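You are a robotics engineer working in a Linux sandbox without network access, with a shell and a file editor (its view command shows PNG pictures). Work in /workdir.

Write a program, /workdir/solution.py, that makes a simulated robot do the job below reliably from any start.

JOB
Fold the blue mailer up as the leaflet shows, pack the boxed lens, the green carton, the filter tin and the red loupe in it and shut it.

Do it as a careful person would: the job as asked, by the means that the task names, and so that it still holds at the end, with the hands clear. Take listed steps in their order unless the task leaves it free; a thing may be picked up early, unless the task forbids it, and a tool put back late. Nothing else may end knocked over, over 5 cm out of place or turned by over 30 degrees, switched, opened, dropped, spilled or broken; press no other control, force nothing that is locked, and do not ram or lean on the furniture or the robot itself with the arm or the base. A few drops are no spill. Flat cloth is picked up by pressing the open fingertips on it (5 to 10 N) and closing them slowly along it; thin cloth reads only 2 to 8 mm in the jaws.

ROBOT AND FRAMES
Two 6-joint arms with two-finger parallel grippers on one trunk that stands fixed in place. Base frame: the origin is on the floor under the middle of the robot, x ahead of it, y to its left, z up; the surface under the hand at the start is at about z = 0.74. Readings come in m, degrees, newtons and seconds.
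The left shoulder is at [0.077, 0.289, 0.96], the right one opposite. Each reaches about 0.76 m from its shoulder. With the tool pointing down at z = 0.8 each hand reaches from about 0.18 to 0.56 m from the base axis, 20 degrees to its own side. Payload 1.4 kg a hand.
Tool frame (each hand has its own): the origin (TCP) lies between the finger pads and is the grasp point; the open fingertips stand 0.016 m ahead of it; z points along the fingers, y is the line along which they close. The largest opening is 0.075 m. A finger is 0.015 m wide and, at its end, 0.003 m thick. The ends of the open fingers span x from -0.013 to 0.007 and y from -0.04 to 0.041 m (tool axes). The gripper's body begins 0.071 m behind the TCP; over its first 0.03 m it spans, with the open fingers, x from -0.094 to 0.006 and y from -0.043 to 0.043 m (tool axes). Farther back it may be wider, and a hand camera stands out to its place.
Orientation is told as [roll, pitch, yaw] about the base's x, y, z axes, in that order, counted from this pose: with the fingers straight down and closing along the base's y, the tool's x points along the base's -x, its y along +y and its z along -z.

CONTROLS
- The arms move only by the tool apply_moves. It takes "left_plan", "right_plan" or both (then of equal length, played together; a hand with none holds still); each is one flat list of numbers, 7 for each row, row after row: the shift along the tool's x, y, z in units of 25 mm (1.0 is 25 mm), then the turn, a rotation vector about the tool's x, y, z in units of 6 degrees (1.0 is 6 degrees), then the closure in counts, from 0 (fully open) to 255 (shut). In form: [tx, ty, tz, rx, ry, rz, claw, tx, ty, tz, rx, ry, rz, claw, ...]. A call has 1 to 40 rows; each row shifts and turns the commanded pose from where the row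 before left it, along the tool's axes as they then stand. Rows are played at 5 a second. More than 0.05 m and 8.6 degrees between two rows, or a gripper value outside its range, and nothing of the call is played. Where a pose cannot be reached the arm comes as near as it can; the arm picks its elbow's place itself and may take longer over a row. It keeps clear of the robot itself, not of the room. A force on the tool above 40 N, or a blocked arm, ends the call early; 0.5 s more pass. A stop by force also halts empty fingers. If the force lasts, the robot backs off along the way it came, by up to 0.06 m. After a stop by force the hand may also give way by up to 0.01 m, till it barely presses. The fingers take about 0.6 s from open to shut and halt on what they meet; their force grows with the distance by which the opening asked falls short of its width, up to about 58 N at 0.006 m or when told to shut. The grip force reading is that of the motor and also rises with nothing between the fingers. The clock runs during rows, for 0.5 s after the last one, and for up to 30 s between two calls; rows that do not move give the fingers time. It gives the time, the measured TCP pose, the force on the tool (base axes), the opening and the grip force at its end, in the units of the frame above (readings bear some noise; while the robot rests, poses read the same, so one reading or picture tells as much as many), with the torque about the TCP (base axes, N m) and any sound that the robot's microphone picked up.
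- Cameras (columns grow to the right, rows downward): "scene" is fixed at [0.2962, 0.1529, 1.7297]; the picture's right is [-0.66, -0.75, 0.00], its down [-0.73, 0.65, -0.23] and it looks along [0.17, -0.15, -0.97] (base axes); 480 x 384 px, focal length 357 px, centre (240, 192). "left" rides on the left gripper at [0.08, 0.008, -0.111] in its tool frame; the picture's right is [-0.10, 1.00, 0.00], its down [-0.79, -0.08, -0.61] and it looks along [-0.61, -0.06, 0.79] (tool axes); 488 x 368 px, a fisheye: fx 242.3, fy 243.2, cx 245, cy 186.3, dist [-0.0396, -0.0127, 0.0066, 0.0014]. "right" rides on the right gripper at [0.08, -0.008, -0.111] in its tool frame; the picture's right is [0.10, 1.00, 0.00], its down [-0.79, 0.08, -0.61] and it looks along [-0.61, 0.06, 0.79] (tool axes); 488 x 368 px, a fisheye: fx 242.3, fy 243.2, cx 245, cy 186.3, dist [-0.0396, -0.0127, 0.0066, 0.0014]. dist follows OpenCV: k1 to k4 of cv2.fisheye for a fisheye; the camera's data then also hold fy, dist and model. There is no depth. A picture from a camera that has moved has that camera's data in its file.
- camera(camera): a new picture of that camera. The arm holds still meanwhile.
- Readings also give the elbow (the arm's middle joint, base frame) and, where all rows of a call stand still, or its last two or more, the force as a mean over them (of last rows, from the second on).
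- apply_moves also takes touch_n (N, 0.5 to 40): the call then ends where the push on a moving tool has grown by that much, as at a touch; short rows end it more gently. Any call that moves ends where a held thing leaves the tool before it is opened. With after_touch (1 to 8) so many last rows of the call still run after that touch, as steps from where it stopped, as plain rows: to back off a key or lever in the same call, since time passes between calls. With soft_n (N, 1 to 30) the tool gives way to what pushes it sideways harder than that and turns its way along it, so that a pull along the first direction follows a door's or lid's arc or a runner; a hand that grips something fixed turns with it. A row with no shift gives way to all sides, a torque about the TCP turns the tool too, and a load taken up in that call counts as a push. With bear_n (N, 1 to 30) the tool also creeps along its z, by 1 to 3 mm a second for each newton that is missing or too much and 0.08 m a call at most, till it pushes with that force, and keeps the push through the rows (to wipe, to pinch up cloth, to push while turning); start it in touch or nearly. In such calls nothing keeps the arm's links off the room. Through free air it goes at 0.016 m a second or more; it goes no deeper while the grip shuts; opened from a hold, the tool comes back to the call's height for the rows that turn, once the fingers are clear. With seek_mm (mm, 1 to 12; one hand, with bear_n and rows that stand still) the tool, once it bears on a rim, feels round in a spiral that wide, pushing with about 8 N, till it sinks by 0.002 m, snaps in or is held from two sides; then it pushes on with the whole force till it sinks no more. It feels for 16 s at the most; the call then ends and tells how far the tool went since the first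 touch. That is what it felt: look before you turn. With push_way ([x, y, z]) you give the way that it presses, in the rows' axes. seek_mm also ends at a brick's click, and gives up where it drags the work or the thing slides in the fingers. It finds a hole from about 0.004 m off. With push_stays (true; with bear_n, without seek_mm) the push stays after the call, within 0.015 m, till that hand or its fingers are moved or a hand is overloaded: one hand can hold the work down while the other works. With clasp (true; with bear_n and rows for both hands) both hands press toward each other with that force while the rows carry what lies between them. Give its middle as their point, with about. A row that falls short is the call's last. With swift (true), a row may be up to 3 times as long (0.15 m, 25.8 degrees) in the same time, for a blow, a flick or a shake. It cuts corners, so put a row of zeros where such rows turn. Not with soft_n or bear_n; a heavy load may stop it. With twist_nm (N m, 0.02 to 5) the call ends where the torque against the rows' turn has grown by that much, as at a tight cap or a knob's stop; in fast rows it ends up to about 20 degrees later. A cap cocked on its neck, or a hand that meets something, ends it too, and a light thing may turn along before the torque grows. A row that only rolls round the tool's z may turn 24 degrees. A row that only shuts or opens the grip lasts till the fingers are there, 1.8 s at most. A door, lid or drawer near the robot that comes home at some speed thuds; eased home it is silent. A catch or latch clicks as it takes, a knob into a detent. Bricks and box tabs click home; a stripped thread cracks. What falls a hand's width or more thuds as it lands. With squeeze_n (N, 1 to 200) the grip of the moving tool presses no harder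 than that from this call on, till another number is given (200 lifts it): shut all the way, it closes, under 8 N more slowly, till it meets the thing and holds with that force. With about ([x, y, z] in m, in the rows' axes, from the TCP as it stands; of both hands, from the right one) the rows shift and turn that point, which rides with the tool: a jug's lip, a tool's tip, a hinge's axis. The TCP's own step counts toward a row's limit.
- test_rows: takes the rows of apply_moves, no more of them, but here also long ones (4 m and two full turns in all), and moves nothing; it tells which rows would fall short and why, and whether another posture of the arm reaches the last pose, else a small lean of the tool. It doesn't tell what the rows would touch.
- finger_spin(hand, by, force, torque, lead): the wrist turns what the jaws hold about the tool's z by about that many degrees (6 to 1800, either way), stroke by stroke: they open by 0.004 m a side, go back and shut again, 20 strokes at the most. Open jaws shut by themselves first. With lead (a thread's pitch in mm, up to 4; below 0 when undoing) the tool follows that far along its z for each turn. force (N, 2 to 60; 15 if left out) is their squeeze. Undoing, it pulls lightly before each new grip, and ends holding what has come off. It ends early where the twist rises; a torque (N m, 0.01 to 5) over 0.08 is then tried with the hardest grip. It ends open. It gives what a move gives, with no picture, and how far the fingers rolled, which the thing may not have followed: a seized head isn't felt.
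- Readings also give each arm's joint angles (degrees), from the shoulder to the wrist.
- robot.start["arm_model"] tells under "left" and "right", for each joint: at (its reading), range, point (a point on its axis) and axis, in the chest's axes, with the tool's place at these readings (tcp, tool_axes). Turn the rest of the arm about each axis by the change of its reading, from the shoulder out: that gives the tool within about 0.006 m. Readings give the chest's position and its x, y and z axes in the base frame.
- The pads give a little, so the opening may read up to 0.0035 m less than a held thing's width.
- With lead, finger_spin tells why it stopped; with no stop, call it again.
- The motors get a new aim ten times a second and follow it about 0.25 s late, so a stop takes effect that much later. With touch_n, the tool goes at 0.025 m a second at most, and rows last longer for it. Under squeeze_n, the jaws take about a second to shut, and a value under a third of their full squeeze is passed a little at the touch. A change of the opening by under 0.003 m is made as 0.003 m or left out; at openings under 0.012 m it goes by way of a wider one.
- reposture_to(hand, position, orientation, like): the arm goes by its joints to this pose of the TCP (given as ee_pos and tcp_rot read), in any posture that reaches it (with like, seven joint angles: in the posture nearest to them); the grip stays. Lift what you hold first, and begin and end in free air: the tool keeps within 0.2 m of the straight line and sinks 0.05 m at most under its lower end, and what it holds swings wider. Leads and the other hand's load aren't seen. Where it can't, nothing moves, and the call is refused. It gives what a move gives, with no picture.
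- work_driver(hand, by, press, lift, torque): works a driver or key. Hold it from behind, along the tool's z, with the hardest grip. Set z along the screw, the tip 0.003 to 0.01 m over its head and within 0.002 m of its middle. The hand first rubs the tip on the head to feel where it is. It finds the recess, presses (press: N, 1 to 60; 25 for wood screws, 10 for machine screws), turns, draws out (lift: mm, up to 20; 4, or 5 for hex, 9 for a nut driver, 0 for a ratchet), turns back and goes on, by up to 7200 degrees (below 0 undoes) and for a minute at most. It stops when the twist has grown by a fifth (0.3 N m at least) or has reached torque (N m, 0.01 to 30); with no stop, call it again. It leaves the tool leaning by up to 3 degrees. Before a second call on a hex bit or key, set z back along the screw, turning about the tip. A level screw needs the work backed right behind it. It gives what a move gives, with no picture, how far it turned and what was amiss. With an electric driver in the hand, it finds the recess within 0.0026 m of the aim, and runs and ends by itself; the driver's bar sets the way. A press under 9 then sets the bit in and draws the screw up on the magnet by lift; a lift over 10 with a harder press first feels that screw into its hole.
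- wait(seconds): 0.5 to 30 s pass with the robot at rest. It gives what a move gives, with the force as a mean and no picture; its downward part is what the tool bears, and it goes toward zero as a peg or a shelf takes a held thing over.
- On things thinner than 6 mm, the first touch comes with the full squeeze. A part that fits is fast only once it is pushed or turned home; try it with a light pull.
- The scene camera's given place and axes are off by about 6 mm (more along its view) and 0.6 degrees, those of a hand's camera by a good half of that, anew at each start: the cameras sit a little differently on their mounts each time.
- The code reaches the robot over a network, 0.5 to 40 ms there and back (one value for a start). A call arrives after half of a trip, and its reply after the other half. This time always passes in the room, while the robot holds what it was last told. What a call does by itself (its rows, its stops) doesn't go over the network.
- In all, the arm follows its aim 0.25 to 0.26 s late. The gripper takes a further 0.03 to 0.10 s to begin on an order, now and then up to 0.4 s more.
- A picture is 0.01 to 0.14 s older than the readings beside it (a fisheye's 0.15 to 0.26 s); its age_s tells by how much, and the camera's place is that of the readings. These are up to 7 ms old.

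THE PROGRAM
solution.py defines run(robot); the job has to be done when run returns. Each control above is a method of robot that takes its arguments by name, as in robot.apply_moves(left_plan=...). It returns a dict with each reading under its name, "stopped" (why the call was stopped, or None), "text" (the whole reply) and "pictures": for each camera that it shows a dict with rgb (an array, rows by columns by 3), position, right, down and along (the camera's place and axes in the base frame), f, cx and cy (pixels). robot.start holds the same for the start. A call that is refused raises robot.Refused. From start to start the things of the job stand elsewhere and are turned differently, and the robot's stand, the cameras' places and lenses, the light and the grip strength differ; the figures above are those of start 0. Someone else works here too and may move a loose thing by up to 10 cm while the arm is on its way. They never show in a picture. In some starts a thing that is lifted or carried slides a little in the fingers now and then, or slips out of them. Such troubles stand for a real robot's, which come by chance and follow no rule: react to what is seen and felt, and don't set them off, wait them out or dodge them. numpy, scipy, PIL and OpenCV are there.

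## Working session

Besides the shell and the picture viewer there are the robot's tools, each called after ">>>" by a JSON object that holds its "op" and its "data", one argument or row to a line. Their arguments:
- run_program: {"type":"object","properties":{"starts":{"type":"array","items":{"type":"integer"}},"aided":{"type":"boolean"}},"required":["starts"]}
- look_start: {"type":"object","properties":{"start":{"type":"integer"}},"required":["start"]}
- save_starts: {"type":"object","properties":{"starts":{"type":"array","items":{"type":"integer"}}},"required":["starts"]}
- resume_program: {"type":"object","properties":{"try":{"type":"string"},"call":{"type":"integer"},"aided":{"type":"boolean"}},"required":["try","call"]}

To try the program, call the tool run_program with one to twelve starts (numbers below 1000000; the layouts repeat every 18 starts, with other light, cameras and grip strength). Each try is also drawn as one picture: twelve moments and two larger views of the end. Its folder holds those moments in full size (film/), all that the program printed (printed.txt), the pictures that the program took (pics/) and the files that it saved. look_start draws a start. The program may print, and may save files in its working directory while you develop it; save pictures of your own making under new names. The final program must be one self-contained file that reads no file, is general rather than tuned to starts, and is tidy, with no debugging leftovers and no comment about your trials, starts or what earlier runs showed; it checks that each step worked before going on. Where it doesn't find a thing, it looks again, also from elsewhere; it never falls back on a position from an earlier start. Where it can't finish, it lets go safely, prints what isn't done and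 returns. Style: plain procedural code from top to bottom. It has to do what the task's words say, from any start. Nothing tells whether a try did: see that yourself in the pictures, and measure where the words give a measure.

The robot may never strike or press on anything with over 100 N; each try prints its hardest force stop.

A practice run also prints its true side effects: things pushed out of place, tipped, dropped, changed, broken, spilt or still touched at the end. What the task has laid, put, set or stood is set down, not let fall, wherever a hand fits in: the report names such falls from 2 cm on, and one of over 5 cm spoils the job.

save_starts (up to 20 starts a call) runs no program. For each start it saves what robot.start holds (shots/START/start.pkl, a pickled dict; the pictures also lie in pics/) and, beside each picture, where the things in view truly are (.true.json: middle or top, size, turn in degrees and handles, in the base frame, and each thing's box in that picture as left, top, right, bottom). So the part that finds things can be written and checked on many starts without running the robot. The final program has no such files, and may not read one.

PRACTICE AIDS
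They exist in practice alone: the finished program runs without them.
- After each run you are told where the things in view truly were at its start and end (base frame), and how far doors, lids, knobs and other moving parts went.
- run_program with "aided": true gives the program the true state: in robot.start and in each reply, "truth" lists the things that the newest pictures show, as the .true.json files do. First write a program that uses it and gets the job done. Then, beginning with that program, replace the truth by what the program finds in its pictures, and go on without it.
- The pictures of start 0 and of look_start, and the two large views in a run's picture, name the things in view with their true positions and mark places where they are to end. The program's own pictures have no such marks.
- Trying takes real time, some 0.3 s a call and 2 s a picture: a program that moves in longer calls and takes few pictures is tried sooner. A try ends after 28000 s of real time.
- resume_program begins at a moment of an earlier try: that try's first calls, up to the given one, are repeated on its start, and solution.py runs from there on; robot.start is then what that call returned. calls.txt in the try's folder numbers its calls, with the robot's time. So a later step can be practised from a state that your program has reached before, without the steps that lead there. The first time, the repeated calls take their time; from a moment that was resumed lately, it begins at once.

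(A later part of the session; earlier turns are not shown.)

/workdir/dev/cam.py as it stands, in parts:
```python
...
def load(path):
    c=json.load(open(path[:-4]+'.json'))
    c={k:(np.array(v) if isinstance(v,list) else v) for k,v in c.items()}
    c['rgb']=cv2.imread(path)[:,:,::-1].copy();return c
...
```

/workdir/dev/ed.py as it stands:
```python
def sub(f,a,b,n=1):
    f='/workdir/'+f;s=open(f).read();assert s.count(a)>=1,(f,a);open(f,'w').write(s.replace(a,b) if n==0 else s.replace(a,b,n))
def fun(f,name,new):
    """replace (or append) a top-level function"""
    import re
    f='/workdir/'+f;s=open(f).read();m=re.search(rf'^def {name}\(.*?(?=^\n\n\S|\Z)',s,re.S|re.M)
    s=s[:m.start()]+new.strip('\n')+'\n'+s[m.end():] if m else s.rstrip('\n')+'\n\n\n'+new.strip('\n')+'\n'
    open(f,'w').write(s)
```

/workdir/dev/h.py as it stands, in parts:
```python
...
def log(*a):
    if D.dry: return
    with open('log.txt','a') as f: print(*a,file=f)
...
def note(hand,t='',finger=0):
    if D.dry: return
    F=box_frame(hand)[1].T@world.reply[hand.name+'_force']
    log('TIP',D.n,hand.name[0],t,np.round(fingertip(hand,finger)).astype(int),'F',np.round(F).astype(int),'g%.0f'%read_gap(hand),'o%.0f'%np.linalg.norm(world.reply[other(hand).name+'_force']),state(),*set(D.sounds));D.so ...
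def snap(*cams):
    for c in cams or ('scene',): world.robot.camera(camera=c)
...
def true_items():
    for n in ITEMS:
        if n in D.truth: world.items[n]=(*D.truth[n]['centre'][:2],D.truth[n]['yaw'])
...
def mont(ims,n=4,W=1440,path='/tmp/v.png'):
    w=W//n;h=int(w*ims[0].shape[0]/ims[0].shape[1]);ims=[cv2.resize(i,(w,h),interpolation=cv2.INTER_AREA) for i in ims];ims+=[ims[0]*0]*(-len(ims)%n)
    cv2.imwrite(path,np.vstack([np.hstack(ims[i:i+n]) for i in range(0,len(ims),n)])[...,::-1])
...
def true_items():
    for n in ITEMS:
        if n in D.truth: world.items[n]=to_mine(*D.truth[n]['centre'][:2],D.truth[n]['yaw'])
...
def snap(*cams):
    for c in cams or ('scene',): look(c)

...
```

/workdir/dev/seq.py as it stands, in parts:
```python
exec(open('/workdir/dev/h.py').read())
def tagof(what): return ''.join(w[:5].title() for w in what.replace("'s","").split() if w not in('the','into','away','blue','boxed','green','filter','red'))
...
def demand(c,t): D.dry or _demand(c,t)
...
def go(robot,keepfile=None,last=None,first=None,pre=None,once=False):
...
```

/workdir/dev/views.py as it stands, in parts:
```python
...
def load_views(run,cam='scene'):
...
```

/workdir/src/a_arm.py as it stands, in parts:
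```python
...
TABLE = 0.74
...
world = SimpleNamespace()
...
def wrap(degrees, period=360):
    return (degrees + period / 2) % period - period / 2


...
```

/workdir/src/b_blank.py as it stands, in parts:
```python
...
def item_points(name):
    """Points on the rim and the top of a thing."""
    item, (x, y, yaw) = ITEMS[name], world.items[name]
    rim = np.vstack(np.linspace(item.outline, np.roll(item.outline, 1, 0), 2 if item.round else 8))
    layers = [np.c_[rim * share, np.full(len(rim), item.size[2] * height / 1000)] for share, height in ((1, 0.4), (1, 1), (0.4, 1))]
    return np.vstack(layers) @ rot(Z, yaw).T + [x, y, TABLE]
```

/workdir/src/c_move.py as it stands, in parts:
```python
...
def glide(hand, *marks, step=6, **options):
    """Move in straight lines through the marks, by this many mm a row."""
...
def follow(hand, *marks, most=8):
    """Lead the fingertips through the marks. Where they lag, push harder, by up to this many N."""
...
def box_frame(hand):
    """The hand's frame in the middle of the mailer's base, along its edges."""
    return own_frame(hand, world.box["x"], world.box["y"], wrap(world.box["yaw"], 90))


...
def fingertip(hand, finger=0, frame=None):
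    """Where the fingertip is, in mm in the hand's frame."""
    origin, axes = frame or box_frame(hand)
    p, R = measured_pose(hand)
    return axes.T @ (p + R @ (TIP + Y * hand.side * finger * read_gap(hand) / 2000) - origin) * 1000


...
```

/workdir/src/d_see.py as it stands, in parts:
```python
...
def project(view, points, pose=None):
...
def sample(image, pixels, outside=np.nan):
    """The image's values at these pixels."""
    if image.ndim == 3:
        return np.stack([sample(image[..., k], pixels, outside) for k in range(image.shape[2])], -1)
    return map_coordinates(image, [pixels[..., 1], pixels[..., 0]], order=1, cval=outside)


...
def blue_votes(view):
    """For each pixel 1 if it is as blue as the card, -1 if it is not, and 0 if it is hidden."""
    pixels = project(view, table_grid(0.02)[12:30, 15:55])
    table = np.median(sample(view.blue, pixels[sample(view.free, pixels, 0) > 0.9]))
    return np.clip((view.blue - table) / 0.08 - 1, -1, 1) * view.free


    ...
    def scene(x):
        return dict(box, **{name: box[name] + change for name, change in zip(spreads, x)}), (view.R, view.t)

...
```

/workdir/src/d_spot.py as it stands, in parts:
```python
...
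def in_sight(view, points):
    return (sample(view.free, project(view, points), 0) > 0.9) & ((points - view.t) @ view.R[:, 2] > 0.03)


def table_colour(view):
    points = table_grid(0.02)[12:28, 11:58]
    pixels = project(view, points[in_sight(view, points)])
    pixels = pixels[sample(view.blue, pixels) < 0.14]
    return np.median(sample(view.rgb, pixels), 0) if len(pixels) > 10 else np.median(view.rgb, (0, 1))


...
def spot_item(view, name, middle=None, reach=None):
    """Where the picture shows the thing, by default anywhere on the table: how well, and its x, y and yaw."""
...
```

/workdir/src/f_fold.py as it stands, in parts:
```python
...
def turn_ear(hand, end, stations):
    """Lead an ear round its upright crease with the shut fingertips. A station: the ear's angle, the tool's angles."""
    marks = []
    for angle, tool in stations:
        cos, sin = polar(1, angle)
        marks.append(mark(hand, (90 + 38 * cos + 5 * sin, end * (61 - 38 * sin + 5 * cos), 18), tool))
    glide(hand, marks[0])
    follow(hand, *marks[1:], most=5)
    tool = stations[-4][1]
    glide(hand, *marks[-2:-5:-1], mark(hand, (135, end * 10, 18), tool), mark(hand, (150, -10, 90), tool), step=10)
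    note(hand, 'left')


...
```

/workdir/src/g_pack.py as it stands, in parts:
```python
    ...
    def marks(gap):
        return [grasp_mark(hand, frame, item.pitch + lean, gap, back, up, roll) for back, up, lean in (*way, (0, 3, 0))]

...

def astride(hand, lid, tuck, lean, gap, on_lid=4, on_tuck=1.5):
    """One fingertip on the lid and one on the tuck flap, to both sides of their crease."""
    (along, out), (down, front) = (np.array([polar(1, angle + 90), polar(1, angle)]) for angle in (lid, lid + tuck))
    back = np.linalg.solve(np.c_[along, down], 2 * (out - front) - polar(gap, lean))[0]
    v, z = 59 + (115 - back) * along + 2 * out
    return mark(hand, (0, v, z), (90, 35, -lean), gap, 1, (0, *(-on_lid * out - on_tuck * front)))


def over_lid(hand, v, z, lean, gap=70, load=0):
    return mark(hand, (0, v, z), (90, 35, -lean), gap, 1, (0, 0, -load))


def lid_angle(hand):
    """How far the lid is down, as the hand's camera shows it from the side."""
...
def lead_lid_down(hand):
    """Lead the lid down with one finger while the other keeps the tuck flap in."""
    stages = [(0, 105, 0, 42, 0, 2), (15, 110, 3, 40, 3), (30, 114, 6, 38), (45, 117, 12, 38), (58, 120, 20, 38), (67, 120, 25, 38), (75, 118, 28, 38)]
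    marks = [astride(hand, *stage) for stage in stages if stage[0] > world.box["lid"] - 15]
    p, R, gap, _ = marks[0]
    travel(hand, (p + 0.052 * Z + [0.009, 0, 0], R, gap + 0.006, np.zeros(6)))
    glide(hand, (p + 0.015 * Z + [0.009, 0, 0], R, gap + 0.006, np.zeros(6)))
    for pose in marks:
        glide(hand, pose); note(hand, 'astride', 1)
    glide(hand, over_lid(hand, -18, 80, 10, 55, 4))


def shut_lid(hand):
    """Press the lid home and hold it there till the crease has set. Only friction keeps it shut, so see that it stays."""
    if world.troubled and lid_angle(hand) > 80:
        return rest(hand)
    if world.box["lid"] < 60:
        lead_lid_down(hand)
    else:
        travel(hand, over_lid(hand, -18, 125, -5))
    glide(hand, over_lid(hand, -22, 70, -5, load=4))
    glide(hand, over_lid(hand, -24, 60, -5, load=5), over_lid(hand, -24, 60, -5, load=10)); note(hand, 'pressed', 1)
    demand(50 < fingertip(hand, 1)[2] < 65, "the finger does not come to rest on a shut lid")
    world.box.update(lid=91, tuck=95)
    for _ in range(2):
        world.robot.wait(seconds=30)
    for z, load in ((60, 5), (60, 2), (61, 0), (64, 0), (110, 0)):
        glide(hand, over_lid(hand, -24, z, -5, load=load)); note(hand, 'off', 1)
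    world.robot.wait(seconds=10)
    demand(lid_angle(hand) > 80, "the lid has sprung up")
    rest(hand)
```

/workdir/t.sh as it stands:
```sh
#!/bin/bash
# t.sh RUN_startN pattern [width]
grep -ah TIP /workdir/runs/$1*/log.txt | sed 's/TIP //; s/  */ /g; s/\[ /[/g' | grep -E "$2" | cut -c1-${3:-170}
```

View /tmp/v.png

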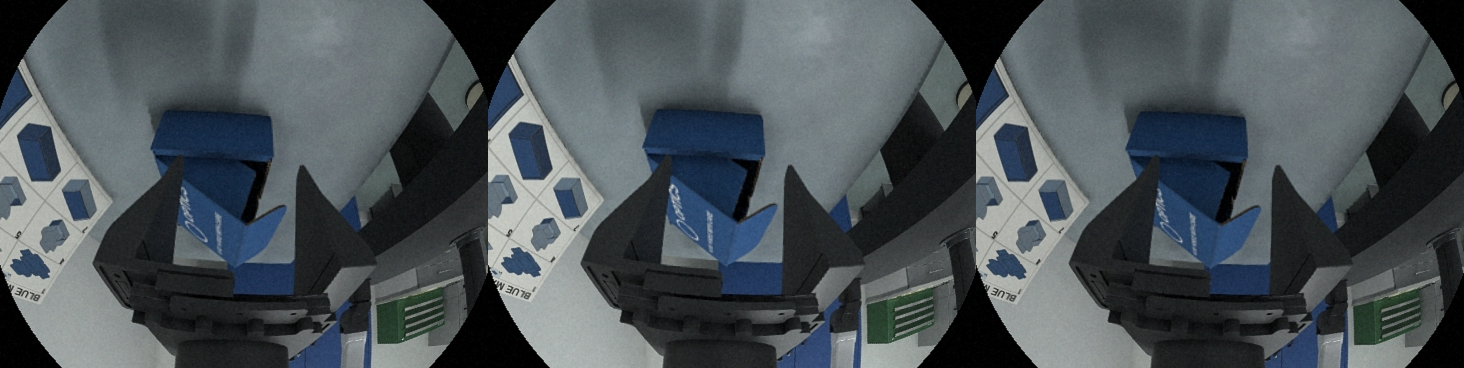

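```bash
cd /workdir; cat > /tmp/e.py <<'E'
import sys;sys.path.insert(0,'/workdir/dev')
from ed import *
sub('src/g_pack.py','on_lid=4, on_tuck=1.5','on_lid=2.5, on_tuck=2.5')
sub('src/g_pack.py','(15, 110, 3, 40, 3)','(15, 110, 3, 40)')
sub('src/g_pack.py','(75, 118, 28, 38)]','(76, 118, 28, 38, 3, 2)]')
sub('src/g_pack.py','demand(50 < fingertip(hand, 1)[2] < 65,','demand(50 < fingertip(hand, 1)[2] < 63,')
E
python3 /tmp/e.py; cat > solution.py <<'E'
exec(open('/workdir/dev/seq.py').read())
def pre():
    h=world.hands[-1];snap();lid_angle(h)
    lead_lid_down(h)
    glide(h, over_lid(h, -18, 125, -5))
    lid_angle(h)
def run(robot): go(robot,('110_start42','PackLoupe'),pre=pre,once=True)
E
```

```text
(no output)
```

>>> {"op": "resume_program", "data": {
  "try": "110_start42",
  "call": 682,
  "aided": true
}}

```text
start 42: the program ran to its end; ended at 1500 s after 32 calls; force stops 0; side effects: none; picture: runs/114_start42/film.png
truly, at the start (base frame, m): blue mailer middle [0.503, -0.042, 0.741], turned 75.0 degrees; boxed lens middle [0.471, 0.365, 0.753], turned 113.0 degrees; blue mailer inside top [0.499, -0.041, 0.743], turned 75.0 degrees; green carton middle [0.317, 0.204, 0.751], turned -113.0 degrees; filter tin middle [0.487, -0.36, 0.75], turned -159.0 degrees; red loupe middle [0.326, -0.361, 0.754], turned -73.0 degrees; blue mailer right lid wing middle [0.36, 0.103, 0.741], turned to 0.0 degrees (shut 90.0, open 0.0); blue mailer left back ear middle [0.389, -0.131, 0.741], turned to 0.0 degrees (shut 90.0, open 0.0); blue mailer left lid wing middle [0.307, -0.096, 0.741], turned to 0.0 degrees (shut 90.0, open 0.0); blue mailer left inner wall middle [0.455, -0.222, 0.741], turned to 0.0 degrees (shut 90.0,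 open 0.0); blue mailer left wall top middle [0.463, -0.191, 0.741], turned to 0.0 degrees (shut 90.0, open 0.0); blue mailer tuck flap middle [0.255, 0.025, 0.741], turned to -0.0 degrees (shut 90.0, open 0.0); blue mailer left outer wall middle [0.471, -0.16, 0.741], turned to -0.0 degrees (shut 90.0, open 0.0); blue mailer lid middle [0.334, 0.003, 0.741], turned to -0.0 degrees (shut 90.0, open 0.0); blue mailer right back ear middle [0.449, 0.093, 0.741], turned to 0.0 degrees (shut 90.0, open 0.0); blue mailer back wall middle [0.418, -0.019, 0.741], turned to -0.0 degrees (shut 90.0, open 0.0)
truly, at the end (base frame, m): blue mailer middle [0.43, 0.003, 0.741], turned -91.0 degrees; boxed lens middle [0.459, 0.039, 0.756], turned 83.0 degrees; blue mailer inside top [0.434, 0.003, 0.743], turned -91.0 degrees; green carton middle [0.466, -0.029, 0.754], turned 86.0 degrees; filter tin middle [0.408, 0.036, 0.753], turned -81.0 degrees; red loupe middle [0.41, -0.026, 0.757], turned 12.0 degrees; blue mailer left wall top middle [0.432, 0.094, 0.799], turned to 92.7 degrees (shut 90.0, open 0.0); blue mailer left lid wing middle [0.43, 0.084, 0.818], turned to 94.0 degrees (shut 90.0, open 0.0); blue mailer left outer wall middle [0.432, 0.097, 0.771], turned to 89.5 degrees (shut 90.0, open 0.0); blue mailer left inner wall middle [0.432, 0.09, 0.771], turned to 86.6 degrees (shut 90.0, open 0.0); blue mailer right wall top middle [0.428, -0.087, 0.799], turned to 91.1 degrees (shut 90.0, open 0.0); blue mailer right lid wing middle [0.427, -0.078, 0.818], turned to 90.5 degrees (shut 90.0, open 0.0); blue mailer right outer wall middle [0.428, -0.09, 0.771], turned to 89.5 degrees (shut 90.0, open 0.0); blue mailer right inner wall middle [0.428, -0.083, 0.771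], turned to 88.2 degrees (shut 90.0, open 0.0); blue mailer tuck flap middle [0.376, 0.004, 0.854], turned to 74.1 degrees (shut 90.0, open 0.0); blue mailer lid middle [0.442, 0.003, 0.834], turned to 51.4 degrees (shut 90.0, open 0.0)
truly, parts that move: blue mailer right lid wing turns from 90 (shut) to 0 (open) degrees: 0 at the start, 0 to 90.5 on the way, 90.5 at the end; blue mailer left back ear turns from 90 (shut) to 0 (open) degrees: 0 at the start, 0 to 0 on the way, 0 at the end; blue mailer left lid wing turns from 90 (shut) to 0 (open) degrees: 0 at the start, 0 to 94 on the way, 94 at the end; blue mailer left inner wall turns from 90 (shut) to 0 (open) degrees: 0 at the start, 0 to 86.6 on the way, 86.6 at the end; blue mailer left wall top turns from 90 (shut) to 0 (open) degrees: 0 at the start, 0 to 92.7 on the way, 92.7 at the end; blue mailer tuck flap turns from 90 (shut) to 0 (open) degrees: -0 at the start, -0 to 133.7 on the way, 74.1 at the end; blue mailer left outer wall turns from 90 (shut) to 0 (open) degrees: -0 at the start, -0 to 89.5 on the way, 89.5 at the end; blue mailer lid turns from 90 (shut) to 0 (open) degrees: -0 at the start, -1.3 to 86.1 on the way, 51.4 at the end
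Trying to shut the lid: the finger does not come to rest on a shut lid.
```

```bash
cd /workdir; cut -c1-150 runs/114*/log.txt
```

```text
TIP lid 1 [7263, 4917, 5669, 6060, 6410, 6707, 6823] front=90 back=90 tuck=74 fearR=90 bearR=90 outerR=90 topR=91 innerR=88 wingR=90 fearL=90 bearL=90
TIP 689 r astride [ -1  64 162] F [-1  2  1] g44 o1 lid=3 tuck=111
TIP 690 r astride [  0  39 150] F [-2  3  3] g41 o1 lid=12 tuck=115
TIP 691 r astride [  0  29 140] F [-1  3  2] g38 o1 lid=20 tuck=123
TIP 692 r astride [  1  17 126] F [0 2 3] g38 o1 lid=31 tuck=129
TIP 693 r astride [  0   7 114] F [0 0 3] g38 o1 lid=43 tuck=132
TIP 694 r astride [  0   2 105] F [ 0 -1  3] g38 o1 lid=50
TIP 695 r astride [ 0 -4 90] F [1 0 3] g38 o1 lid=63 tuck=134
TIP lid 43 [8167, 10626, 9827, 9516, 9159, 9132, 9194] lid=37 tuck=93 X=413
TIP 702 r astride [  1   1 126] F [-1  0  1] g38 o1 lid=53
TIP 703 r astride [  2 -12 108] F [ 0 -1  1] g38 o1 lid=65
TIP 704 r astride [  2 -17  96] F [-1 -1  1] g38 o1 lid=70 tuck=92 X=417
TIP 705 r astride [  1 -13  90] F [ 1 -1  4] g38 o0 X=425
TIP 706 r astride [  1 -18  76] F [ 2 -4  5] g35 o0 lid=79 tuck=84 X=430
TIP 709 r pressed [  2 -12  64] F [ 1 -2 14] g69 o1 lid=86 tuck=55
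TIP retry ShutLid call 709: the finger does not come to rest on a shut lid | demand:31 < demand:10 < shut_lid:214 l:[ 351. -107.  167.] g62 r:[  2. -4
TIP seen 0.85 n0 x+0.7 y-1.7 yaw-0.4
TIP FAIL ShutLid
```

```bash
cd /workdir; cat > /tmp/e.py <<'E'
import sys;sys.path.insert(0,'/workdir/dev')
from ed import *
sub('src/g_pack.py','on_lid=2.5, on_tuck=2.5','on_lid=3.3, on_tuck=2')
sub('src/g_pack.py','(76, 118, 28, 38, 3, 2)]','(75, 118, 28, 38)]')
sub('src/g_pack.py','''    for pose in marks:
        glide(hand, pose); note(hand, 'astride', 1)
''','''    glide(hand, marks[0])
    for pose in marks[1:]:
        follow(hand, pose, most=2); note(hand, 'astride', 1)
''')
E
python3 /tmp/e.py; cat > solution.py <<'E'
exec(open('/workdir/dev/seq.py').read())
def pre():
    h=world.hands[-1];snap()
    for s in [(15, 110, 3, 40), (30, 114, 6, 38), (45, 117, 12, 38), (58, 120, 20, 38), (67, 120, 25, 38), (75, 118, 28, 38)]:
        p,R,g,_=astride(h,*s);o,A=box_frame(h);log(s,[np.round(A.T@(p+R@(TIP+Y*h.side*f*g/2)-o)*1e3) for f in (1,-1)])
def run(robot): go(robot,('110_start42','PackLoupe'),pre=pre)
E
```

```text
(no output)
```

>>> {"op": "resume_program", "data": {
  "try": "110_start42",
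  "call": 682,
  "aided": true
}}

```text
start 42: the program ran to its end; ended at 1553 s after 26 calls; force stops 0; side effects: none; picture: runs/115_start42/film.png
truly, at the start (base frame, m): blue mailer middle [0.503, -0.042, 0.741], turned 75.0 degrees; boxed lens middle [0.471, 0.365, 0.753], turned 113.0 degrees; blue mailer inside top [0.499, -0.041, 0.743], turned 75.0 degrees; green carton middle [0.317, 0.204, 0.751], turned -113.0 degrees; filter tin middle [0.487, -0.36, 0.75], turned -159.0 degrees; red loupe middle [0.326, -0.361, 0.754], turned -73.0 degrees; blue mailer right lid wing middle [0.36, 0.103, 0.741], turned to 0.0 degrees (shut 90.0, open 0.0); blue mailer left back ear middle [0.389, -0.131, 0.741], turned to 0.0 degrees (shut 90.0, open 0.0); blue mailer left lid wing middle [0.307, -0.096, 0.741], turned to 0.0 degrees (shut 90.0, open 0.0); blue mailer left inner wall middle [0.455, -0.222, 0.741], turned to 0.0 degrees (shut 90.0, open 0.0); blue mailer left wall top middle [0.463, -0.191, 0.741], turned to 0.0 degrees (shut 90.0, open 0.0); blue mailer tuck flap middle [0.255, 0.025, 0.741], turned to -0.0 degrees (shut 90.0, open 0.0); blue mailer left outer wall middle [0.471, -0.16, 0.741], turned to -0.0 degrees (shut 90.0, open 0.0); blue mailer lid middle [0.334, 0.003, 0.741], turned to -0.0 degrees (shut 90.0, open 0.0); blue mailer right back ear middle [0.449, 0.093, 0.741], turned to 0.0 degrees (shut 90.0, open 0.0); blue mailer back wall middle [0.418, -0.019, 0.741], turned to -0.0 degrees (shut 90.0, open 0.0)
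truly, at the end (base frame, m): blue mailer middle [0.416, 0.004, 0.741], turned -91.0 degrees; boxed lens middle [0.447, 0.039, 0.756], turned 83.0 degrees; blue mailer inside top [0.42, 0.004, 0.743], turned -91.0 degrees; green carton middle [0.454, -0.028, 0.754], turned 87.0 degrees; filter tin middle [0.396, 0.036, 0.753], turned -80.0 degrees; red loupe middle [0.398, -0.025, 0.757], turned 12.0 degrees; blue mailer left wall top middle [0.417, 0.094, 0.799], turned to 92.7 degrees (shut 90.0, open 0.0); blue mailer left outer wall middle [0.417, 0.097, 0.771], turned to 89.5 degrees (shut 90.0, open 0.0); blue mailer left inner wall middle [0.417, 0.09, 0.771], turned to 86.6 degrees (shut 90.0, open 0.0); blue mailer left lid wing middle [0.417, 0.084, 0.776], turned to 94.0 degrees (shut 90.0, open 0.0); blue mailer right wall top middle [0.415, -0.087, 0.799], turned to 91.2 degrees (shut 90.0, open 0.0); blue mailer right outer wall middle [0.415, -0.09, 0.771], turned to 89.5 degrees (shut 90.0, open 0.0); blue mailer right inner wall middle [0.415, -0.083, 0.771], turned to 88.1 degrees (shut 90.0, open 0.0); blue mailer right lid wing middle [0.415, -0.078, 0.776], turned to 90.5 degrees (shut 90.0, open 0.0); blue mailer front wall middle [0.357, 0.004, 0.77], turned to 89.4 degrees (shut 90.0, open 0.0); blue mailer tuck flap middle [0.363, 0.004, 0.769], turned to 95.8 degrees (shut 90.0, open 0.0)
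truly, parts that move: blue mailer right lid wing turns from 90 (shut) to 0 (open) degrees: 0 at the start, 0 to 90.5 on the way, 90.5 at the end; blue mailer left back ear turns from 90 (shut) to 0 (open) degrees: 0 at the start, 0 to 0 on the way, 0 at the end; blue mailer left lid wing turns from 90 (shut) to 0 (open) degrees: 0 at the start, 0 to 94 on the way, 94 at the end; blue mailer left inner wall turns from 90 (shut) to 0 (open) degrees: 0 at the start, 0 to 86.6 on the way, 86.6 at the end; blue mailer left wall top turns from 90 (shut) to 0 (open) degrees: 0 at the start, 0 to 92.7 on the way, 92.7 at the end; blue mailer tuck flap turns from 90 (shut) to 0 (open) degrees: -0 at the start, -0 to 122.8 on the way, 95.8 at the end; blue mailer left outer wall turns from 90 (shut) to 0 (open) degrees: -0 at the start, -0 to 89.5 on the way, 89.5 at the end; blue mailer lid turns from 90 (shut) to 0 (open) degrees: -0 at the start, -1.3 to 91.3 on the way, 91.2 at the end
```

```bash
cd /workdir; cut -c1-150 runs/115*/log.txt | head -50
```

```text
(15, 110, 3, 40) [array([ -0.,  36., 152.]), array([ -0.,  -4., 149.])]
(30, 114, 6, 38) [array([ -0.,  17., 135.]), array([ -0., -21., 132.])]
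(45, 117, 12, 38) [array([ -0.,   3., 118.]), array([ -0., -34., 110.])]
(58, 120, 20, 38) [array([  0.,  -6., 102.]), array([ -0., -42.,  89.])]
(67, 120, 25, 38) [array([ -0., -11.,  91.]), array([ -0., -45.,  75.])]
(75, 118, 28, 38) [array([  0., -15.,  81.]), array([ -0., -48.,  63.])]
TIP 688 r astride [  1  35 149] F [0 3 3] g41 o1 front=90 back=91 lid=14 tuck=112 fearR=90 bearR=90 outerR=90 topR=91 innerR=88 wingR=90 fearL=90 bear
TIP 689 r astride [  0  19 136] F [-1  2  3] g38 o1 lid=27 tuck=116
TIP 690 r astride [  0   6 121] F [-1  1  3] g38 o1 lid=40 tuck=120
TIP 691 r astride [  0  -4 105] F [-1  1  3] g38 o1 lid=53 tuck=123
TIP 693 r astride [  1 -10  93] F [ 2 -1  4] g38 o0 lid=63
TIP 694 r astride [  0 -15  81] F [ 1 -1  3] g38 o1 lid=73 tuck=121
TIP 697 r pressed [  3 -13  57] F [ 2  0 12] g70 o1 lid=91 tuck=96
TIP 700 r off [  2 -12  58] F [1 2 8] g70 o0 tuck=98
TIP 701 r off [  2 -13  59] F [1 1 4] g70 o1 
TIP 702 r off [  0 -16  59] F [0 1 0] g70 o1 
TIP 703 r off [  2 -24  61] F [ 0  0 -1] g70 o1 
TIP 704 r off [  2 -24 110] F [0 0 0] g70 o1 tuck=96
TIP lid 91 [7992, 7227, 8224, 8674, 9034, 9330, 9446] 
TIP == keep ShutLid call 708 
TIP items lens[26 42 15] -7 t0 carton[-41  49  13] -3 t0 tin[23 -9 12] 10 t0 loupe[-38  -7  16] -78 t0
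```

```bash
cd /workdir
./t.sh 110_start25 "found|retry|park" 210 | tail -32; ./t.sh 110_start38 "found|retry|park" 210 | tail -22; cat src/d_spot.py
```

```text
found red loupe 0.13 [0.615 0.075 0. ] err 147 384 0
found red loupe -0.04 [0.197 -0.059 0. ] err -271 251 0
found red loupe 0.09 [0.49 -0.298 0. ] err 21 12 0
found red loupe 0.16 [0.407 -0.374 0. ] err -62 -64 0
park boxed lens 47.450020693154556 left 296 15 [0.45 0.4 0.743] -30
found close boxed lens 0.44 [0.504 0.12 116. ] err -1 -2 0
retry ClearLens call 183: the boxed lens is no longer where it was | pick:78 < park:141 < clear_away:153 l:[185. 153. 65.] g75 r:[316. -29. 170.] g75 
found boxed lens 0.24 [0.377 0.401 205. ] err -128 279 89
found boxed lens 0.80 [0.506 0.121 116. ] err 1 -1 0
park boxed lens 48.76228355459243 left 296 15 [0.45 0.4 0.743] -30
found close boxed lens 0.42 [0.505 0.122 116. ] err -0 0 0
retry ClearLens call 193: the boxed lens is no longer where it was | pick:78 < park:141 < clear_away:153 l:[186. 154. 65.] g75 r:[317. -31. 169.] g75 
found boxed lens 0.24 [0.372 0.398 208. ] err -133 277 -88
found boxed lens 0.80 [0.507 0.121 116. ] err 2 -1 0
park boxed lens 49.16919775089691 left 296 15 [0.45 0.4 0.743] -30
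found close boxed lens 0.44 [0.505 0.122 116. ] err -0 0 0
retry ClearLens call 203: the boxed lens is no longer where it was | pick:78 < park:141 < clear_away:153 l:[186. 154. 66.] g75 r:[316. -31. 169.] g75 
found boxed lens 0.24 [0.387 0.406 202. ] err -118 284 86
found boxed lens 0.79 [0.506 0.12 116. ] err 1 -2 0
park boxed lens 48.379300584493244 left 296 15 [0.45 0.4 0.743] -30
found close boxed lens 0.44 [0.505 0.122 116. ] err -0 0 0
retry ClearLens call 213: the boxed lens is no longer where it was | pick:78 < park:141 < clear_away:153 l:[186. 153. 65.] g75 r:[316. -31. 169.] g75 
found boxed lens 0.24 [0.377 0.4 208. ] err -128 279 -88
found boxed lens 0.79 [0.505 0.122 116. ] err -0 -0 0
park boxed lens 47.82126118850148 left 296 15 [0.45 0.4 0.743] -30
found close boxed lens 0.43 [0.505 0.122 116. ] err 0 0 0
retry ClearLens call 223: the boxed lens is no longer where it was | pick:78 < park:141 < clear_away:153 l:[188. 153. 65.] g75 r:[316. -30. 169.] g75 
found boxed lens 0.24 [0.374 0.4 205. ] err -131 278 89
found boxed lens 0.79 [0.505 0.122 116. ] err -0 -0 0
park boxed lens 47.816319208728906 left 296 15 [0.45 0.4 0.743] -30
found close boxed lens 0.43 [0.505 0.123 116. ] err -0 1 0
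retry ClearLens call 233: the boxed lens is no longer where it was | pick:78 < park:141 < clear_away:153 l:[187. 152. 65.] g75 r:[316. -31. 169.] g75 
found close green carton 0.35 [0.224 0.214 333. ] err 15 -7 -5
retry ClearCarto call 177: the green carton is no longer where it was | pick:78 < park:141 < clear_away:153 l:[139. -251. 58.] g75 r:[290. 152. 168.] g75 
found green carton 0.67 [0.213 0.222 332. ] err 4 -0 -6
park green carton 31.946028325024816 left 692 -30 [0.57 0.4 0.741] 30
found close green carton 0.35 [0.224 0.214 333. ] err 15 -7 -5
retry ClearCarto call 185: the green carton is no longer where it was | pick:78 < park:141 < clear_away:153 l:[139. -251. 57.] g75 r:[290. 153. 169.] g75 
found green carton 0.67 [0.213 0.222 332. ] err 4 -0 -6
park green carton 31.946028325024816 left 692 -30 [0.57 0.4 0.741] 30
found close green carton 0.35 [0.224 0.214 333. ] err 15 -7 -5
retry ClearCarto call 193: the green carton is no longer where it was | pick:78 < park:141 < clear_away:153 l:[141. -250. 57.] g75 r:[290. 153. 169.] g75 
found green carton 0.67 [0.213 0.222 331. ] err 4 -0 -7
park green carton 31.332734806002783 left 691 -30 [0.57 0.4 0.741] 30
found close green carton 0.35 [0.223 0.215 333. ] err 15 -7 -5
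retry ClearCarto call 201: the green carton is no longer where it was | pick:78 < park:141 < clear_away:153 l:[143. -253. 58.] g75 r:[290. 152. 169.] g75 
found green carton 0.67 [0.213 0.222 331. ] err 4 -0 -7
park green carton 31.332734806002783 left 691 -30 [0.57 0.4 0.741] 30
found close green carton 0.34 [0.224 0.214 333. ] err 15 -7 -5
retry ClearCarto call 209: the green carton is no longer where it was | pick:78 < park:141 < clear_away:153 l:[141. -254. 57.] g75 r:[290. 153. 169.] g75 
found green carton 0.67 [0.213 0.222 331. ] err 4 -0 -7
park green carton 31.332734806002783 left 691 -30 [0.57 0.4 0.741] 30
found close green carton 0.35 [0.223 0.215 333. ] err 15 -7 -5
retry ClearCarto call 217: the green carton is no longer where it was | pick:78 < park:141 < clear_away:153 l:[142. -252. 58.] g75 r:[290. 152. 169.] g75 
# ---------------------------------------------------------------- seeing the things

FINE = 0.0005       # m to a pixel in the drawings of the things


def tints(colours):
    """Colours (multiples of the table's) in a form that is zero for the table and cares little about shade."""
    logs = np.log((np.float32(colours) + 0.15) / 1.15)
    return logs - 0.35 * logs.mean(-1, keepdims=True)


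def in_sight(view, points):
    return (sample(view.free, project(view, points), 0) > 0.9) & ((points - view.t) @ view.R[:, 2] > 0.03)


def table_colour(view):
    points = table_grid(0.02)[12:28, 11:58]
    pixels = project(view, points[in_sight(view, points)])
    pixels = pixels[sample(view.blue, pixels) < 0.14]
    return np.median(sample(view.rgb, pixels), 0) if len(pixels) > 10 else np.median(view.rgb, (0, 1))


def draw_item(item, yaw, eye, blur):
    """The thing's tints on the plane of its top, as seen from this eye over its foot, and how much each spot counts."""
    picture, covers, height = np.ones((201, 201, 3), np.float32), [], item.size[2] / 1000
    for points, colour in item.layers:
        points = points @ rot(Z, yaw).T
        flat = eye + (points - eye) * (eye[2] - height) / (eye[2] - points[:, 2:])
        covers.append(paint(picture.shape, [cv2.convexHull(np.float32(flat[:, 1::-1] / FINE + 100))[:, 0]]))
        picture += covers[-1][..., None] * (np.float32(colour) - picture)
    near = np.minimum(8 * cv2.GaussianBlur(covers[1], (0, 0), 8), 1)
    return tints(cv2.GaussianBlur(picture, (0, 0), blur / FINE)), near * (1 - 0.6 * (covers[0] - covers[1]).clip(0))


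def match_item(view, name, middle, reach, coarse, yaws):
    """The best fit of the thing within this reach of the middle: how much of its looks is there, its x, y and yaw."""
    item, best = ITEMS[name], (-np.inf,)
    half, pitch, eye = 100 // coarse, FINE * coarse, view.t - [*middle, TABLE]
    xs, ys = (at + pitch * np.arange(-int(far / pitch) - half, int(far / pitch) + half + 1) for at, far in zip(middle, reach))
    grid = np.dstack([*np.meshgrid(xs, ys, indexing="ij"), np.full((len(xs), len(ys)), TABLE + item.size[2] / 1000)])
    seen = tints(sample(view.rgb, project(view, grid), 0) / table_colour(view)) * in_sight(view, grid)[..., None]
    for yaw in [0] if item.round else yaws:
        drawn, weight = (a[::coarse, ::coarse] for a in draw_item(item, yaw, eye, np.linalg.norm(eye) / view.focal[0]))
        drawn -= np.average(drawn.mean(2), weights=weight)
        common, power, shade = (cv2.matchTemplate(a, b.copy(), cv2.TM_CCORR) for a, b in (
            (seen, drawn * weight[..., None]), ((seen ** 2).sum(2), weight), (seen.sum(2), weight)))
        fits = (2 * common - power + shade ** 2 / (3 * weight.sum())) / ((drawn ** 2).sum(2) * weight).sum()
        best = max(best, (fits.max(), *grid[half:-half, half:-half].reshape(-1, 3)[fits.argmax(), :2], yaw))
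    return best


def spot_item(view, name, middle=None, reach=None):
    """Where the picture shows the thing, by default anywhere on the table: how well, and its x, y and yaw."""
    if middle is None:
        return max(spot_item(view, name, (world.far - 0.235, y), (0.255, 0.135)) for y in (-0.41, -0.14, 0.13, 0.4))
    fit = match_item(view, name, middle, reach, 4, range(0, 360, 10))
    for far, coarse, turns in ((0.01, 2, range(-12, 13, 4)), (0.003, 1, range(-3, 4))):
        fit = match_item(view, name, fit[1:3], (far, far), coarse, [fit[3] + turn for turn in turns])
    return fit[0], fit[1:]
```

```bash
cd /workdir; cat dev/views.py | head -30; cat > /tmp/a.py <<'E'
import cv2,glob,numpy as np
ims=[]
for s in (25,38):
    f=sorted(glob.glob(f'/workdir/runs/110_start{s}/pics/*left.png'));ims+=[cv2.imread(x) for x in (f[-1],)]
    f=sorted(glob.glob(f'/workdir/runs/110_start{s}/pics/*scene.png'));ims+=[cv2.resize(cv2.imread(f[-1]),(488,368))]
cv2.imwrite('/tmp/v.png',np.vstack([np.hstack(ims[:2]),np.hstack(ims[2:])]))
E
python3 /tmp/a.py; grep -h "found close" runs/1[01]*/log.txt | awk '{print $4,$5,$6}' | sort | awk '{a[$1" "$2]=a[$1" "$2]" "$3} END{for(k in a) print k":"a[k]}'
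```

```text
exec(open('/workdir/dev/h.py').read())
def load_views(run,cam='scene'):
    out=[]
    for p in pickle.load(open(glob.glob(f'/workdir/runs/{run}/pics.pkl')[0],'rb')):
        if 'view' not in p or (cam and p['cam'] not in cam): continue
        v=SimpleNamespace(**p['view']);v.rgb=cv2.GaussianBlur(np.float32(p['pic']['rgb']),(0,0),.6);sh=v.rgb.shape[:2]
        v.free=np.float32(np.unpackbits(p['free'])[:sh[0]*sh[1]].reshape(sh));v.blue=(v.rgb[...,2]-v.rgb[...,0])/(v.rgb.sum(2)+30)
        if p['cam']=='scene': v.votes=blue_votes(v)
        v.tag,v.n,v.cam,v.prior,v.items,v.raw=p['tag'],p['n'],p['cam'],p['box'],p['items'],p['pic']['rgb'];v.truth=v.true_items=None;v.reply=p['reply']
        if p['gauge'] and p['truth']:
            world.gauge=p['gauge'];D.truth=p['all'];D.fresh={t['name'].replace('blue mailer ','') for t in p['truth']};v.truth=truth_box();v.fresh=D.fresh
            v.true_items={n:to_mine(*D.truth[n]['centre'][:2],D.truth[n]['yaw']) for n in ITEMS if n in D.truth}
        out.append(v)
    return out
def crop(v,box,k=4,r=85):
    c=np.int32(project(v,np.array([v.truth['x'],v.truth['y'],.78])));o=overlay(v,box,k=k) if box else cv2.resize(v.raw,None,fx=k,fy=k,interpolation=cv2.INTER_CUBIC)
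    o=np.pad(o,((r*k,r*k),(r*k,r*k),(0,0)));return o[c[1]*k:(c[1]+2*r)*k,c[0]*k:(c[0]+2*r)*k]
boxed lens: 0.09 0.42 0.43 0.43 0.43 0.44 0.44 0.44 0.46 0.47 0.51 0.56 0.57 0.62 0.63 0.68 0.70 0.70 0.75 0.78 0.83 0.83
red loupe: 0.69 0.78 0.80 0.82 0.83 0.85 0.85 0.86 0.87 0.88 0.89 0.92
green carton: 0.34 0.35 0.35 0.35 0.35 0.35 0.75 0.81 0.81 0.81 0.81 0.83 0.83 0.84 0.85 0.85 0.86 0.86 0.86 0.86 0.86 0.87 0.89
filter tin: 0.84 0.86 0.86 0.87 0.88 0.89 0.90 0.91 0.91 0.91 0.92 0.93 0.95
```

View /tmp/v.png

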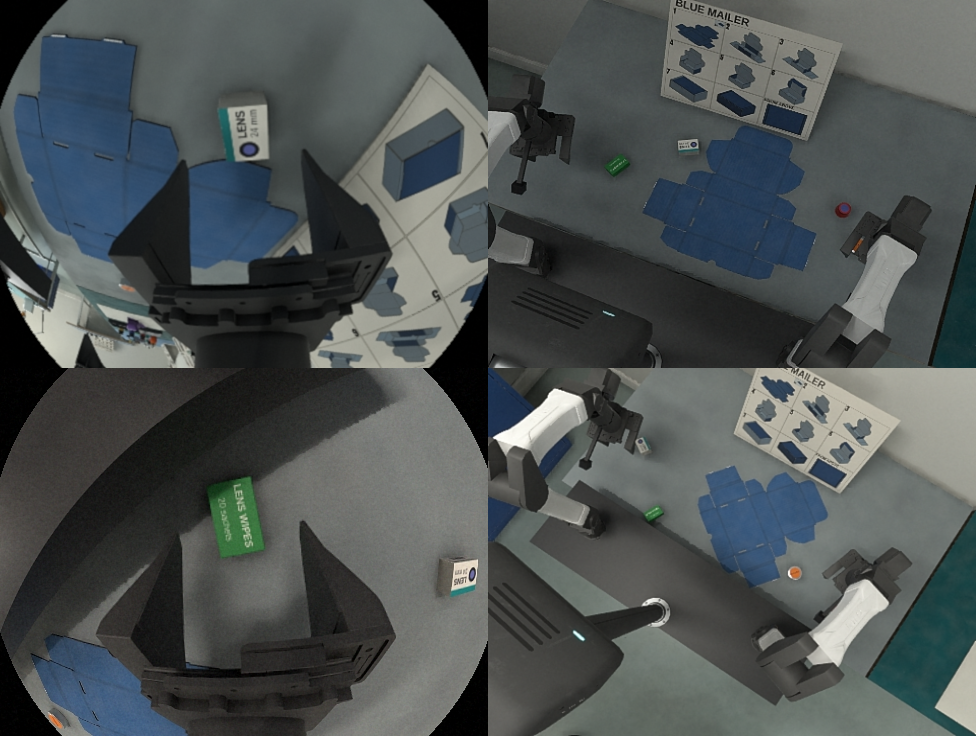

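```bash
cd /workdir; cat > /tmp/a.py <<'E'
exec(open('/workdir/dev/views.py').read())
world.far=.7
ims=[]
for s,name in ((25,'boxed lens'),(38,'green carton')):
    v=load_views(f'110_start{s}',cam='left')[-1];t=v.true_items[name]
    o=np.uint8(v.rgb*(0.5+0.5*v.free[...,None]));world.items={name:t}
    for p in project(v,item_points(name)): cv2.circle(o,np.int32(p),1,(255,0,0),-1)
    ims.append(o);print(table_colour(v),sample(v.rgb,project(v,np.array([[*t[:2],TABLE+.025]]))),spot_item(v,name,t[:2],(.03,.03)),t,v.t)
cv2.imwrite('/tmp/v.png',np.hstack(ims)[...,::-1])
E
python3 /tmp/a.py; sed -n '/^def arm_balls/,/^def ball_gap/p' src/a_arm.py; grep -n "BALLS" src/a_arm.py | head
```

```text
[90.429 98.467 97.886] [[98.399 99.922 93.454]] (np.float32(0.43287122), (np.float64(0.5049684993792499), np.float64(0.12260950055948407), 116)) (np.float64(0.50546849937925), np.float64(0.12160950055948407), np.float64(115.59570841335437)) [0.464 0.223 0.924]
[121.975 123.628 119.023] [[ 60.012 116.624  62.965]] (np.float32(0.34700996), (np.float64(0.22373301208658958), np.float64(0.21493860554085656), 333)) (np.float64(0.20873301208658956), np.float64(0.22193860554085657), np.float64(-22.465400171946044)) [0.219 0.232 0.944]
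def arm_balls(hand, q, gap):
    """Balls that cover gripper, wrist and forearm, in the base frame."""
    p, R, _, joints = chain(hand.true, q)
    balls = hand_balls(gap)
    wrist = p + R @ [-0.044, 0, -0.166]
    arm = beads(joints[2], joints[3], 0.042, 7) + beads(joints[3], wrist, 0.042, 3)
    arm += beads(joints[4], joints[4] + 0.9 * (joints[4] - wrist), 0.042, 2)
    return np.vstack([np.c_[balls[:, :3] @ R.T + p, balls[:, 3]], arm])


def ball_gap(a, b):
```

View /tmp/v.png

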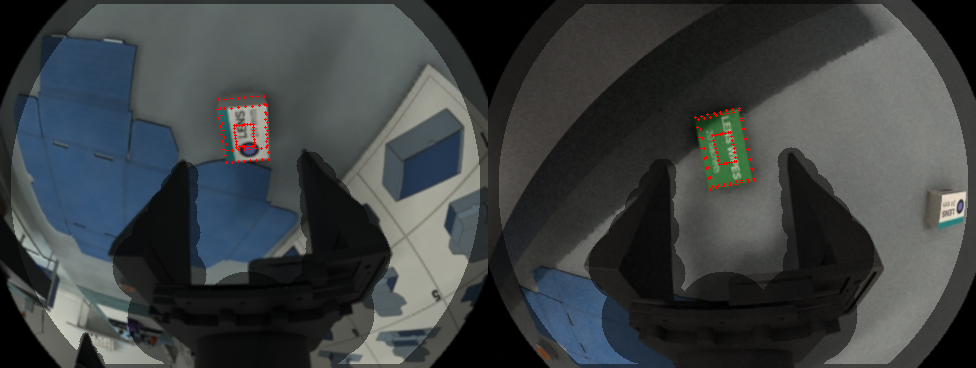

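```bash
cd /workdir; nproc; cat > dev/evspot.py <<'E'
exec(open('/workdir/dev/views.py').read())
from multiprocessing import Pool
import os
cv2.setNumThreads(1)
def job(run):
    out=[];V=load_views(run,cam=None);k=pickle.load(open(sorted(glob.glob(f'/workdir/runs/{run}/keep_MeasuArms.pkl'))[0],'rb'));world.far=k['w']['far'];done=set()
    for v in V:
        if not v.true_items or not v.prior or v.tag[:4] not in('Find','Clea','Pack'): continue
        if not hasattr(v,'votes'): v.votes=blue_votes(v)
        world.box=v.prior
        for name,t in v.true_items.items():
            world.items={name:t};vis=in_sight(v,item_points(name)).mean();inbox=np.hypot(t[0]-v.prior['x'],t[1]-v.prior['y'])<.09
            dist=np.hypot(*(v.t[:2]-t[:2]))
            kind='scene' if v.cam=='scene' else 'close' if v.tag[5:9].lower().strip() and name.split()[1][:4] in v.tag.lower() and dist<.2 and v.t[2]<.97 else 'hand'
            key=(kind,name,round(t[0]*50),round(t[1]*50),*np.round(v.t*30))
            if key in done or name not in v.fresh: continue
            done.add(key)
            if vis>.95 and not inbox and (kind=='scene' or dist<.25):
                s,p=spot_item(v,name,np.add(t[:2],[.004,-.003]),(.03,.03));out.append((kind,name,1,s,np.hypot(p[0]-t[0],p[1]-t[1])*1e3,0 if ITEMS[name].round else abs(wrap(p[2]-t[2],180)),run,v.n))
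            v2=copy.copy(v);v2.free=v.free.copy();cv2.fillConvexPoly(v2.free,cv2.convexHull(np.int32(project(v,item_points(name)))),0);v2.free=cv2.erode(v2.free,np.ones((5,5)))
            if kind=='scene':
                if len([o for o in out if o[:3]==(kind,name,0)])<2: s,p=spot_item(v2,name);out.append((kind,name,0,s,0,0,run,v.n))
            elif kind=='close' or len([o for o in out if o[:3]==(kind,name,0)])<3:
                c=v.t[:2]+v.R[:2,2]*min((v.t[2]-TABLE)/max(-v.R[2,2],.1),.3);s,p=spot_item(v2,name,c,(.12,.12));out.append((kind,name,0,s,0,0,run,v.n))
    return out
if __name__=='__main__':
    runs=[r.split('/')[-2] for r in glob.glob('/workdir/runs/1[01]*/keep_MeasuArms.pkl')]
    R=sum(Pool(os.cpu_count()).map(job,runs),[])
    for kind in('scene','close','hand'):
        for name in ITEMS:
            P=sorted([r for r in R if r[:3]==(kind,name,1)],key=lambda r:r[3]);N=sorted([r[3] for r in R if r[:3]==(kind,name,0)])[::-1]
            if P: print(kind,name[-6:],len(P),'low',*['%.2f'%r[3] for r in P[:5]],'med %.2f'%P[len(P)//2][3],'| false',*['%.2f'%n for n in N[:3]],'| err',*['%.0f'%e for e in sorted(r[4] for r in P)[:-4:-1]],'yaw',*['%.0f'%e for e in sorted(r[5] for r in P)[:-3:-1]],P[0][6:])
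E
time python3 dev/evspot.py
```

```text
2
scene d lens 15 low 0.26 0.34 0.37 0.38 0.39 med 0.55 | false 0.37 0.37 0.33 | err 4 3 3 yaw 2 2 ('110_start25', 148)
scene carton 19 low 0.67 0.77 0.84 0.85 0.86 med 0.89 | false 0.23 0.14 0.13 | err 5 4 3 yaw 7 6 ('110_start38', 149)
scene er tin 13 low 0.86 0.86 0.87 0.88 0.89 med 0.89 | false 0.38 0.31 0.29 | err 4 3 3 yaw 0 0 ('110_start38', 149)
scene  loupe 11 low 0.78 0.85 0.87 0.88 0.89 med 0.90 | false 0.22 0.22 0.22 | err 3 2 1 yaw 0 0 ('106_start24', 149)
close d lens 15 low 0.43 0.44 0.48 0.51 0.57 med 0.62 | false 0.21 0.20 0.19 | err 3 3 3 yaw 2 1 ('110_start29', 160)
close carton 17 low 0.35 0.75 0.81 0.81 0.81 med 0.85 | false 0.15 0.13 0.08 | err 17 5 3 yaw 5 1 ('110_start38', 177)
close er tin 12 low 0.84 0.86 0.86 0.88 0.88 med 0.90 | false 0.34 0.18 0.06 | err 3 3 3 yaw 0 0 ('110_start37', 182)
close  loupe 12 low 0.69 0.78 0.81 0.82 0.83 med 0.85 | false 0.17 0.14 0.10 | err 4 3 3 yaw 0 0 ('106_start21', 180)
hand d lens 15 low 0.64 0.65 0.66 0.67 0.69 med 0.77 | false 0.29 0.27 0.26 | err 4 4 4 yaw 1 1 ('106_start19', 167)
hand carton 15 low 0.54 0.58 0.80 0.86 0.87 med 0.88 | false 0.18 0.10 0.09 | err 4 3 2 yaw 1 1 ('110_start38', 168)
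hand er tin 15 low 0.80 0.86 0.87 0.88 0.88 med 0.89 | false 0.32 0.32 0.30 | err 5 5 5 yaw 0 0 ('110_start25', 180)
hand  loupe 13 low 0.70 0.74 0.75 0.80 0.81 med 0.83 | false 0.14 0.13 0.13 | err 3 3 2 yaw 0 0 ('110_start42', 663)
real	2m51.506s
user	5m7.210s
sys	0m1.556s
```

```bash
cd /workdir; cat > /tmp/a.py <<'E'
exec(open('/workdir/dev/views.py').read())
name='boxed lens';ims=[];A={'scene':[],'hand':[]}
for run in [r.split('/')[-2] for r in sorted(glob.glob('/workdir/runs/1[01]*/keep_MeasuArms.pkl'))]:
    got=set()
    for v in load_views(run,cam=None):
        kind='scene' if v.cam=='scene' else 'hand'
        if not v.true_items or name not in v.fresh or kind in got or v.tag[:4] not in('Find','Clea','Pack'): continue
        t=v.true_items[name];world.items={name:t}
        if in_sight(v,item_points(name)).mean()<.95 or (kind=='hand' and np.hypot(*(v.t[:2]-t[:2]))>.2): continue
        got.add(kind);s,p=spot_item(v,name,t[:2],(.01,.01))
        g=np.dstack([*np.meshgrid(np.arange(-40,40,.5),np.arange(-30,30,.5)),np.zeros((120,160))])/1e3@rot(Z,p[2]).T+[*p[:2],TABLE+.027]
        r=sample(v.rgb,project(v,g),0)/table_colour(v);A[kind].append(r)
        im=np.uint8(np.clip(r*90,0,255));cv2.putText(im,'%.2f'%s,(0,14),0,.5,(255,255,0),1);ims.append(im)
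        print(run[4:],kind[0],'%.2f'%s,np.round(np.percentile(r[26:84,32:128].reshape(-1,3),85,axis=0),2),end=' | ')
for k in A: ims.append(np.uint8(np.clip(np.median(A[k],0)*90,0,255)))
pickle.dump(A,open('/tmp/A.pkl','wb'));mont(ims,7,1120)
E
python3 /tmp/a.py
```

```text
start18 s 0.38 [1.76 1.63 1.55] | start18 h 0.83 [1.25 1.17 1.08] | start19 h 0.64 [1.87 1.76 1.66] | start20 s 0.58 [1.53 1.44 1.37] | start20 h 0.62 [1.79 1.64 1.54] | start21 s 0.55 [1.69 1.6  1.53] | start21 h 0.57 [1.81 1.68 1.62] | start22 s 0.56 [1.84 1.74 1.67] | start22 h 0.51 [1.77 1.65 1.57] | start24 s 0.77 [1.44 1.37 1.32] | start25 s 0.26 [2.01 1.88 1.82] | start25 h 0.69 [1.81 1.68 1.59] | start26 s 0.65 [1.64 1.6  1.6 ] | start26 h 0.78 [1.41 1.34 1.28] | start28 s 0.53 [1.67 1.6  1.51] | start28 h 0.66 [1.6  1.5  1.44] | start29 s 0.34 [1.61 1.51 1.43] | start29 h 0.77 [1.87 1.74 1.64] | start37 s 0.71 [1.68 1.58 1.56] | start37 h 0.86 [1.94 1.82 1.78] | start38 s 0.39 [1.59 1.49 1.44] | start38 h 0.80 [1.76 1.66 1.59] | start40 s 0.61 [1.77 1.67 1.63] | start40 h 0.58 [1.79 1.67 1.58] | start42 h 0.71 [1.5  1.42 1.36] | start42 s -1.19 [1.58 1.53 1.49] | 
```

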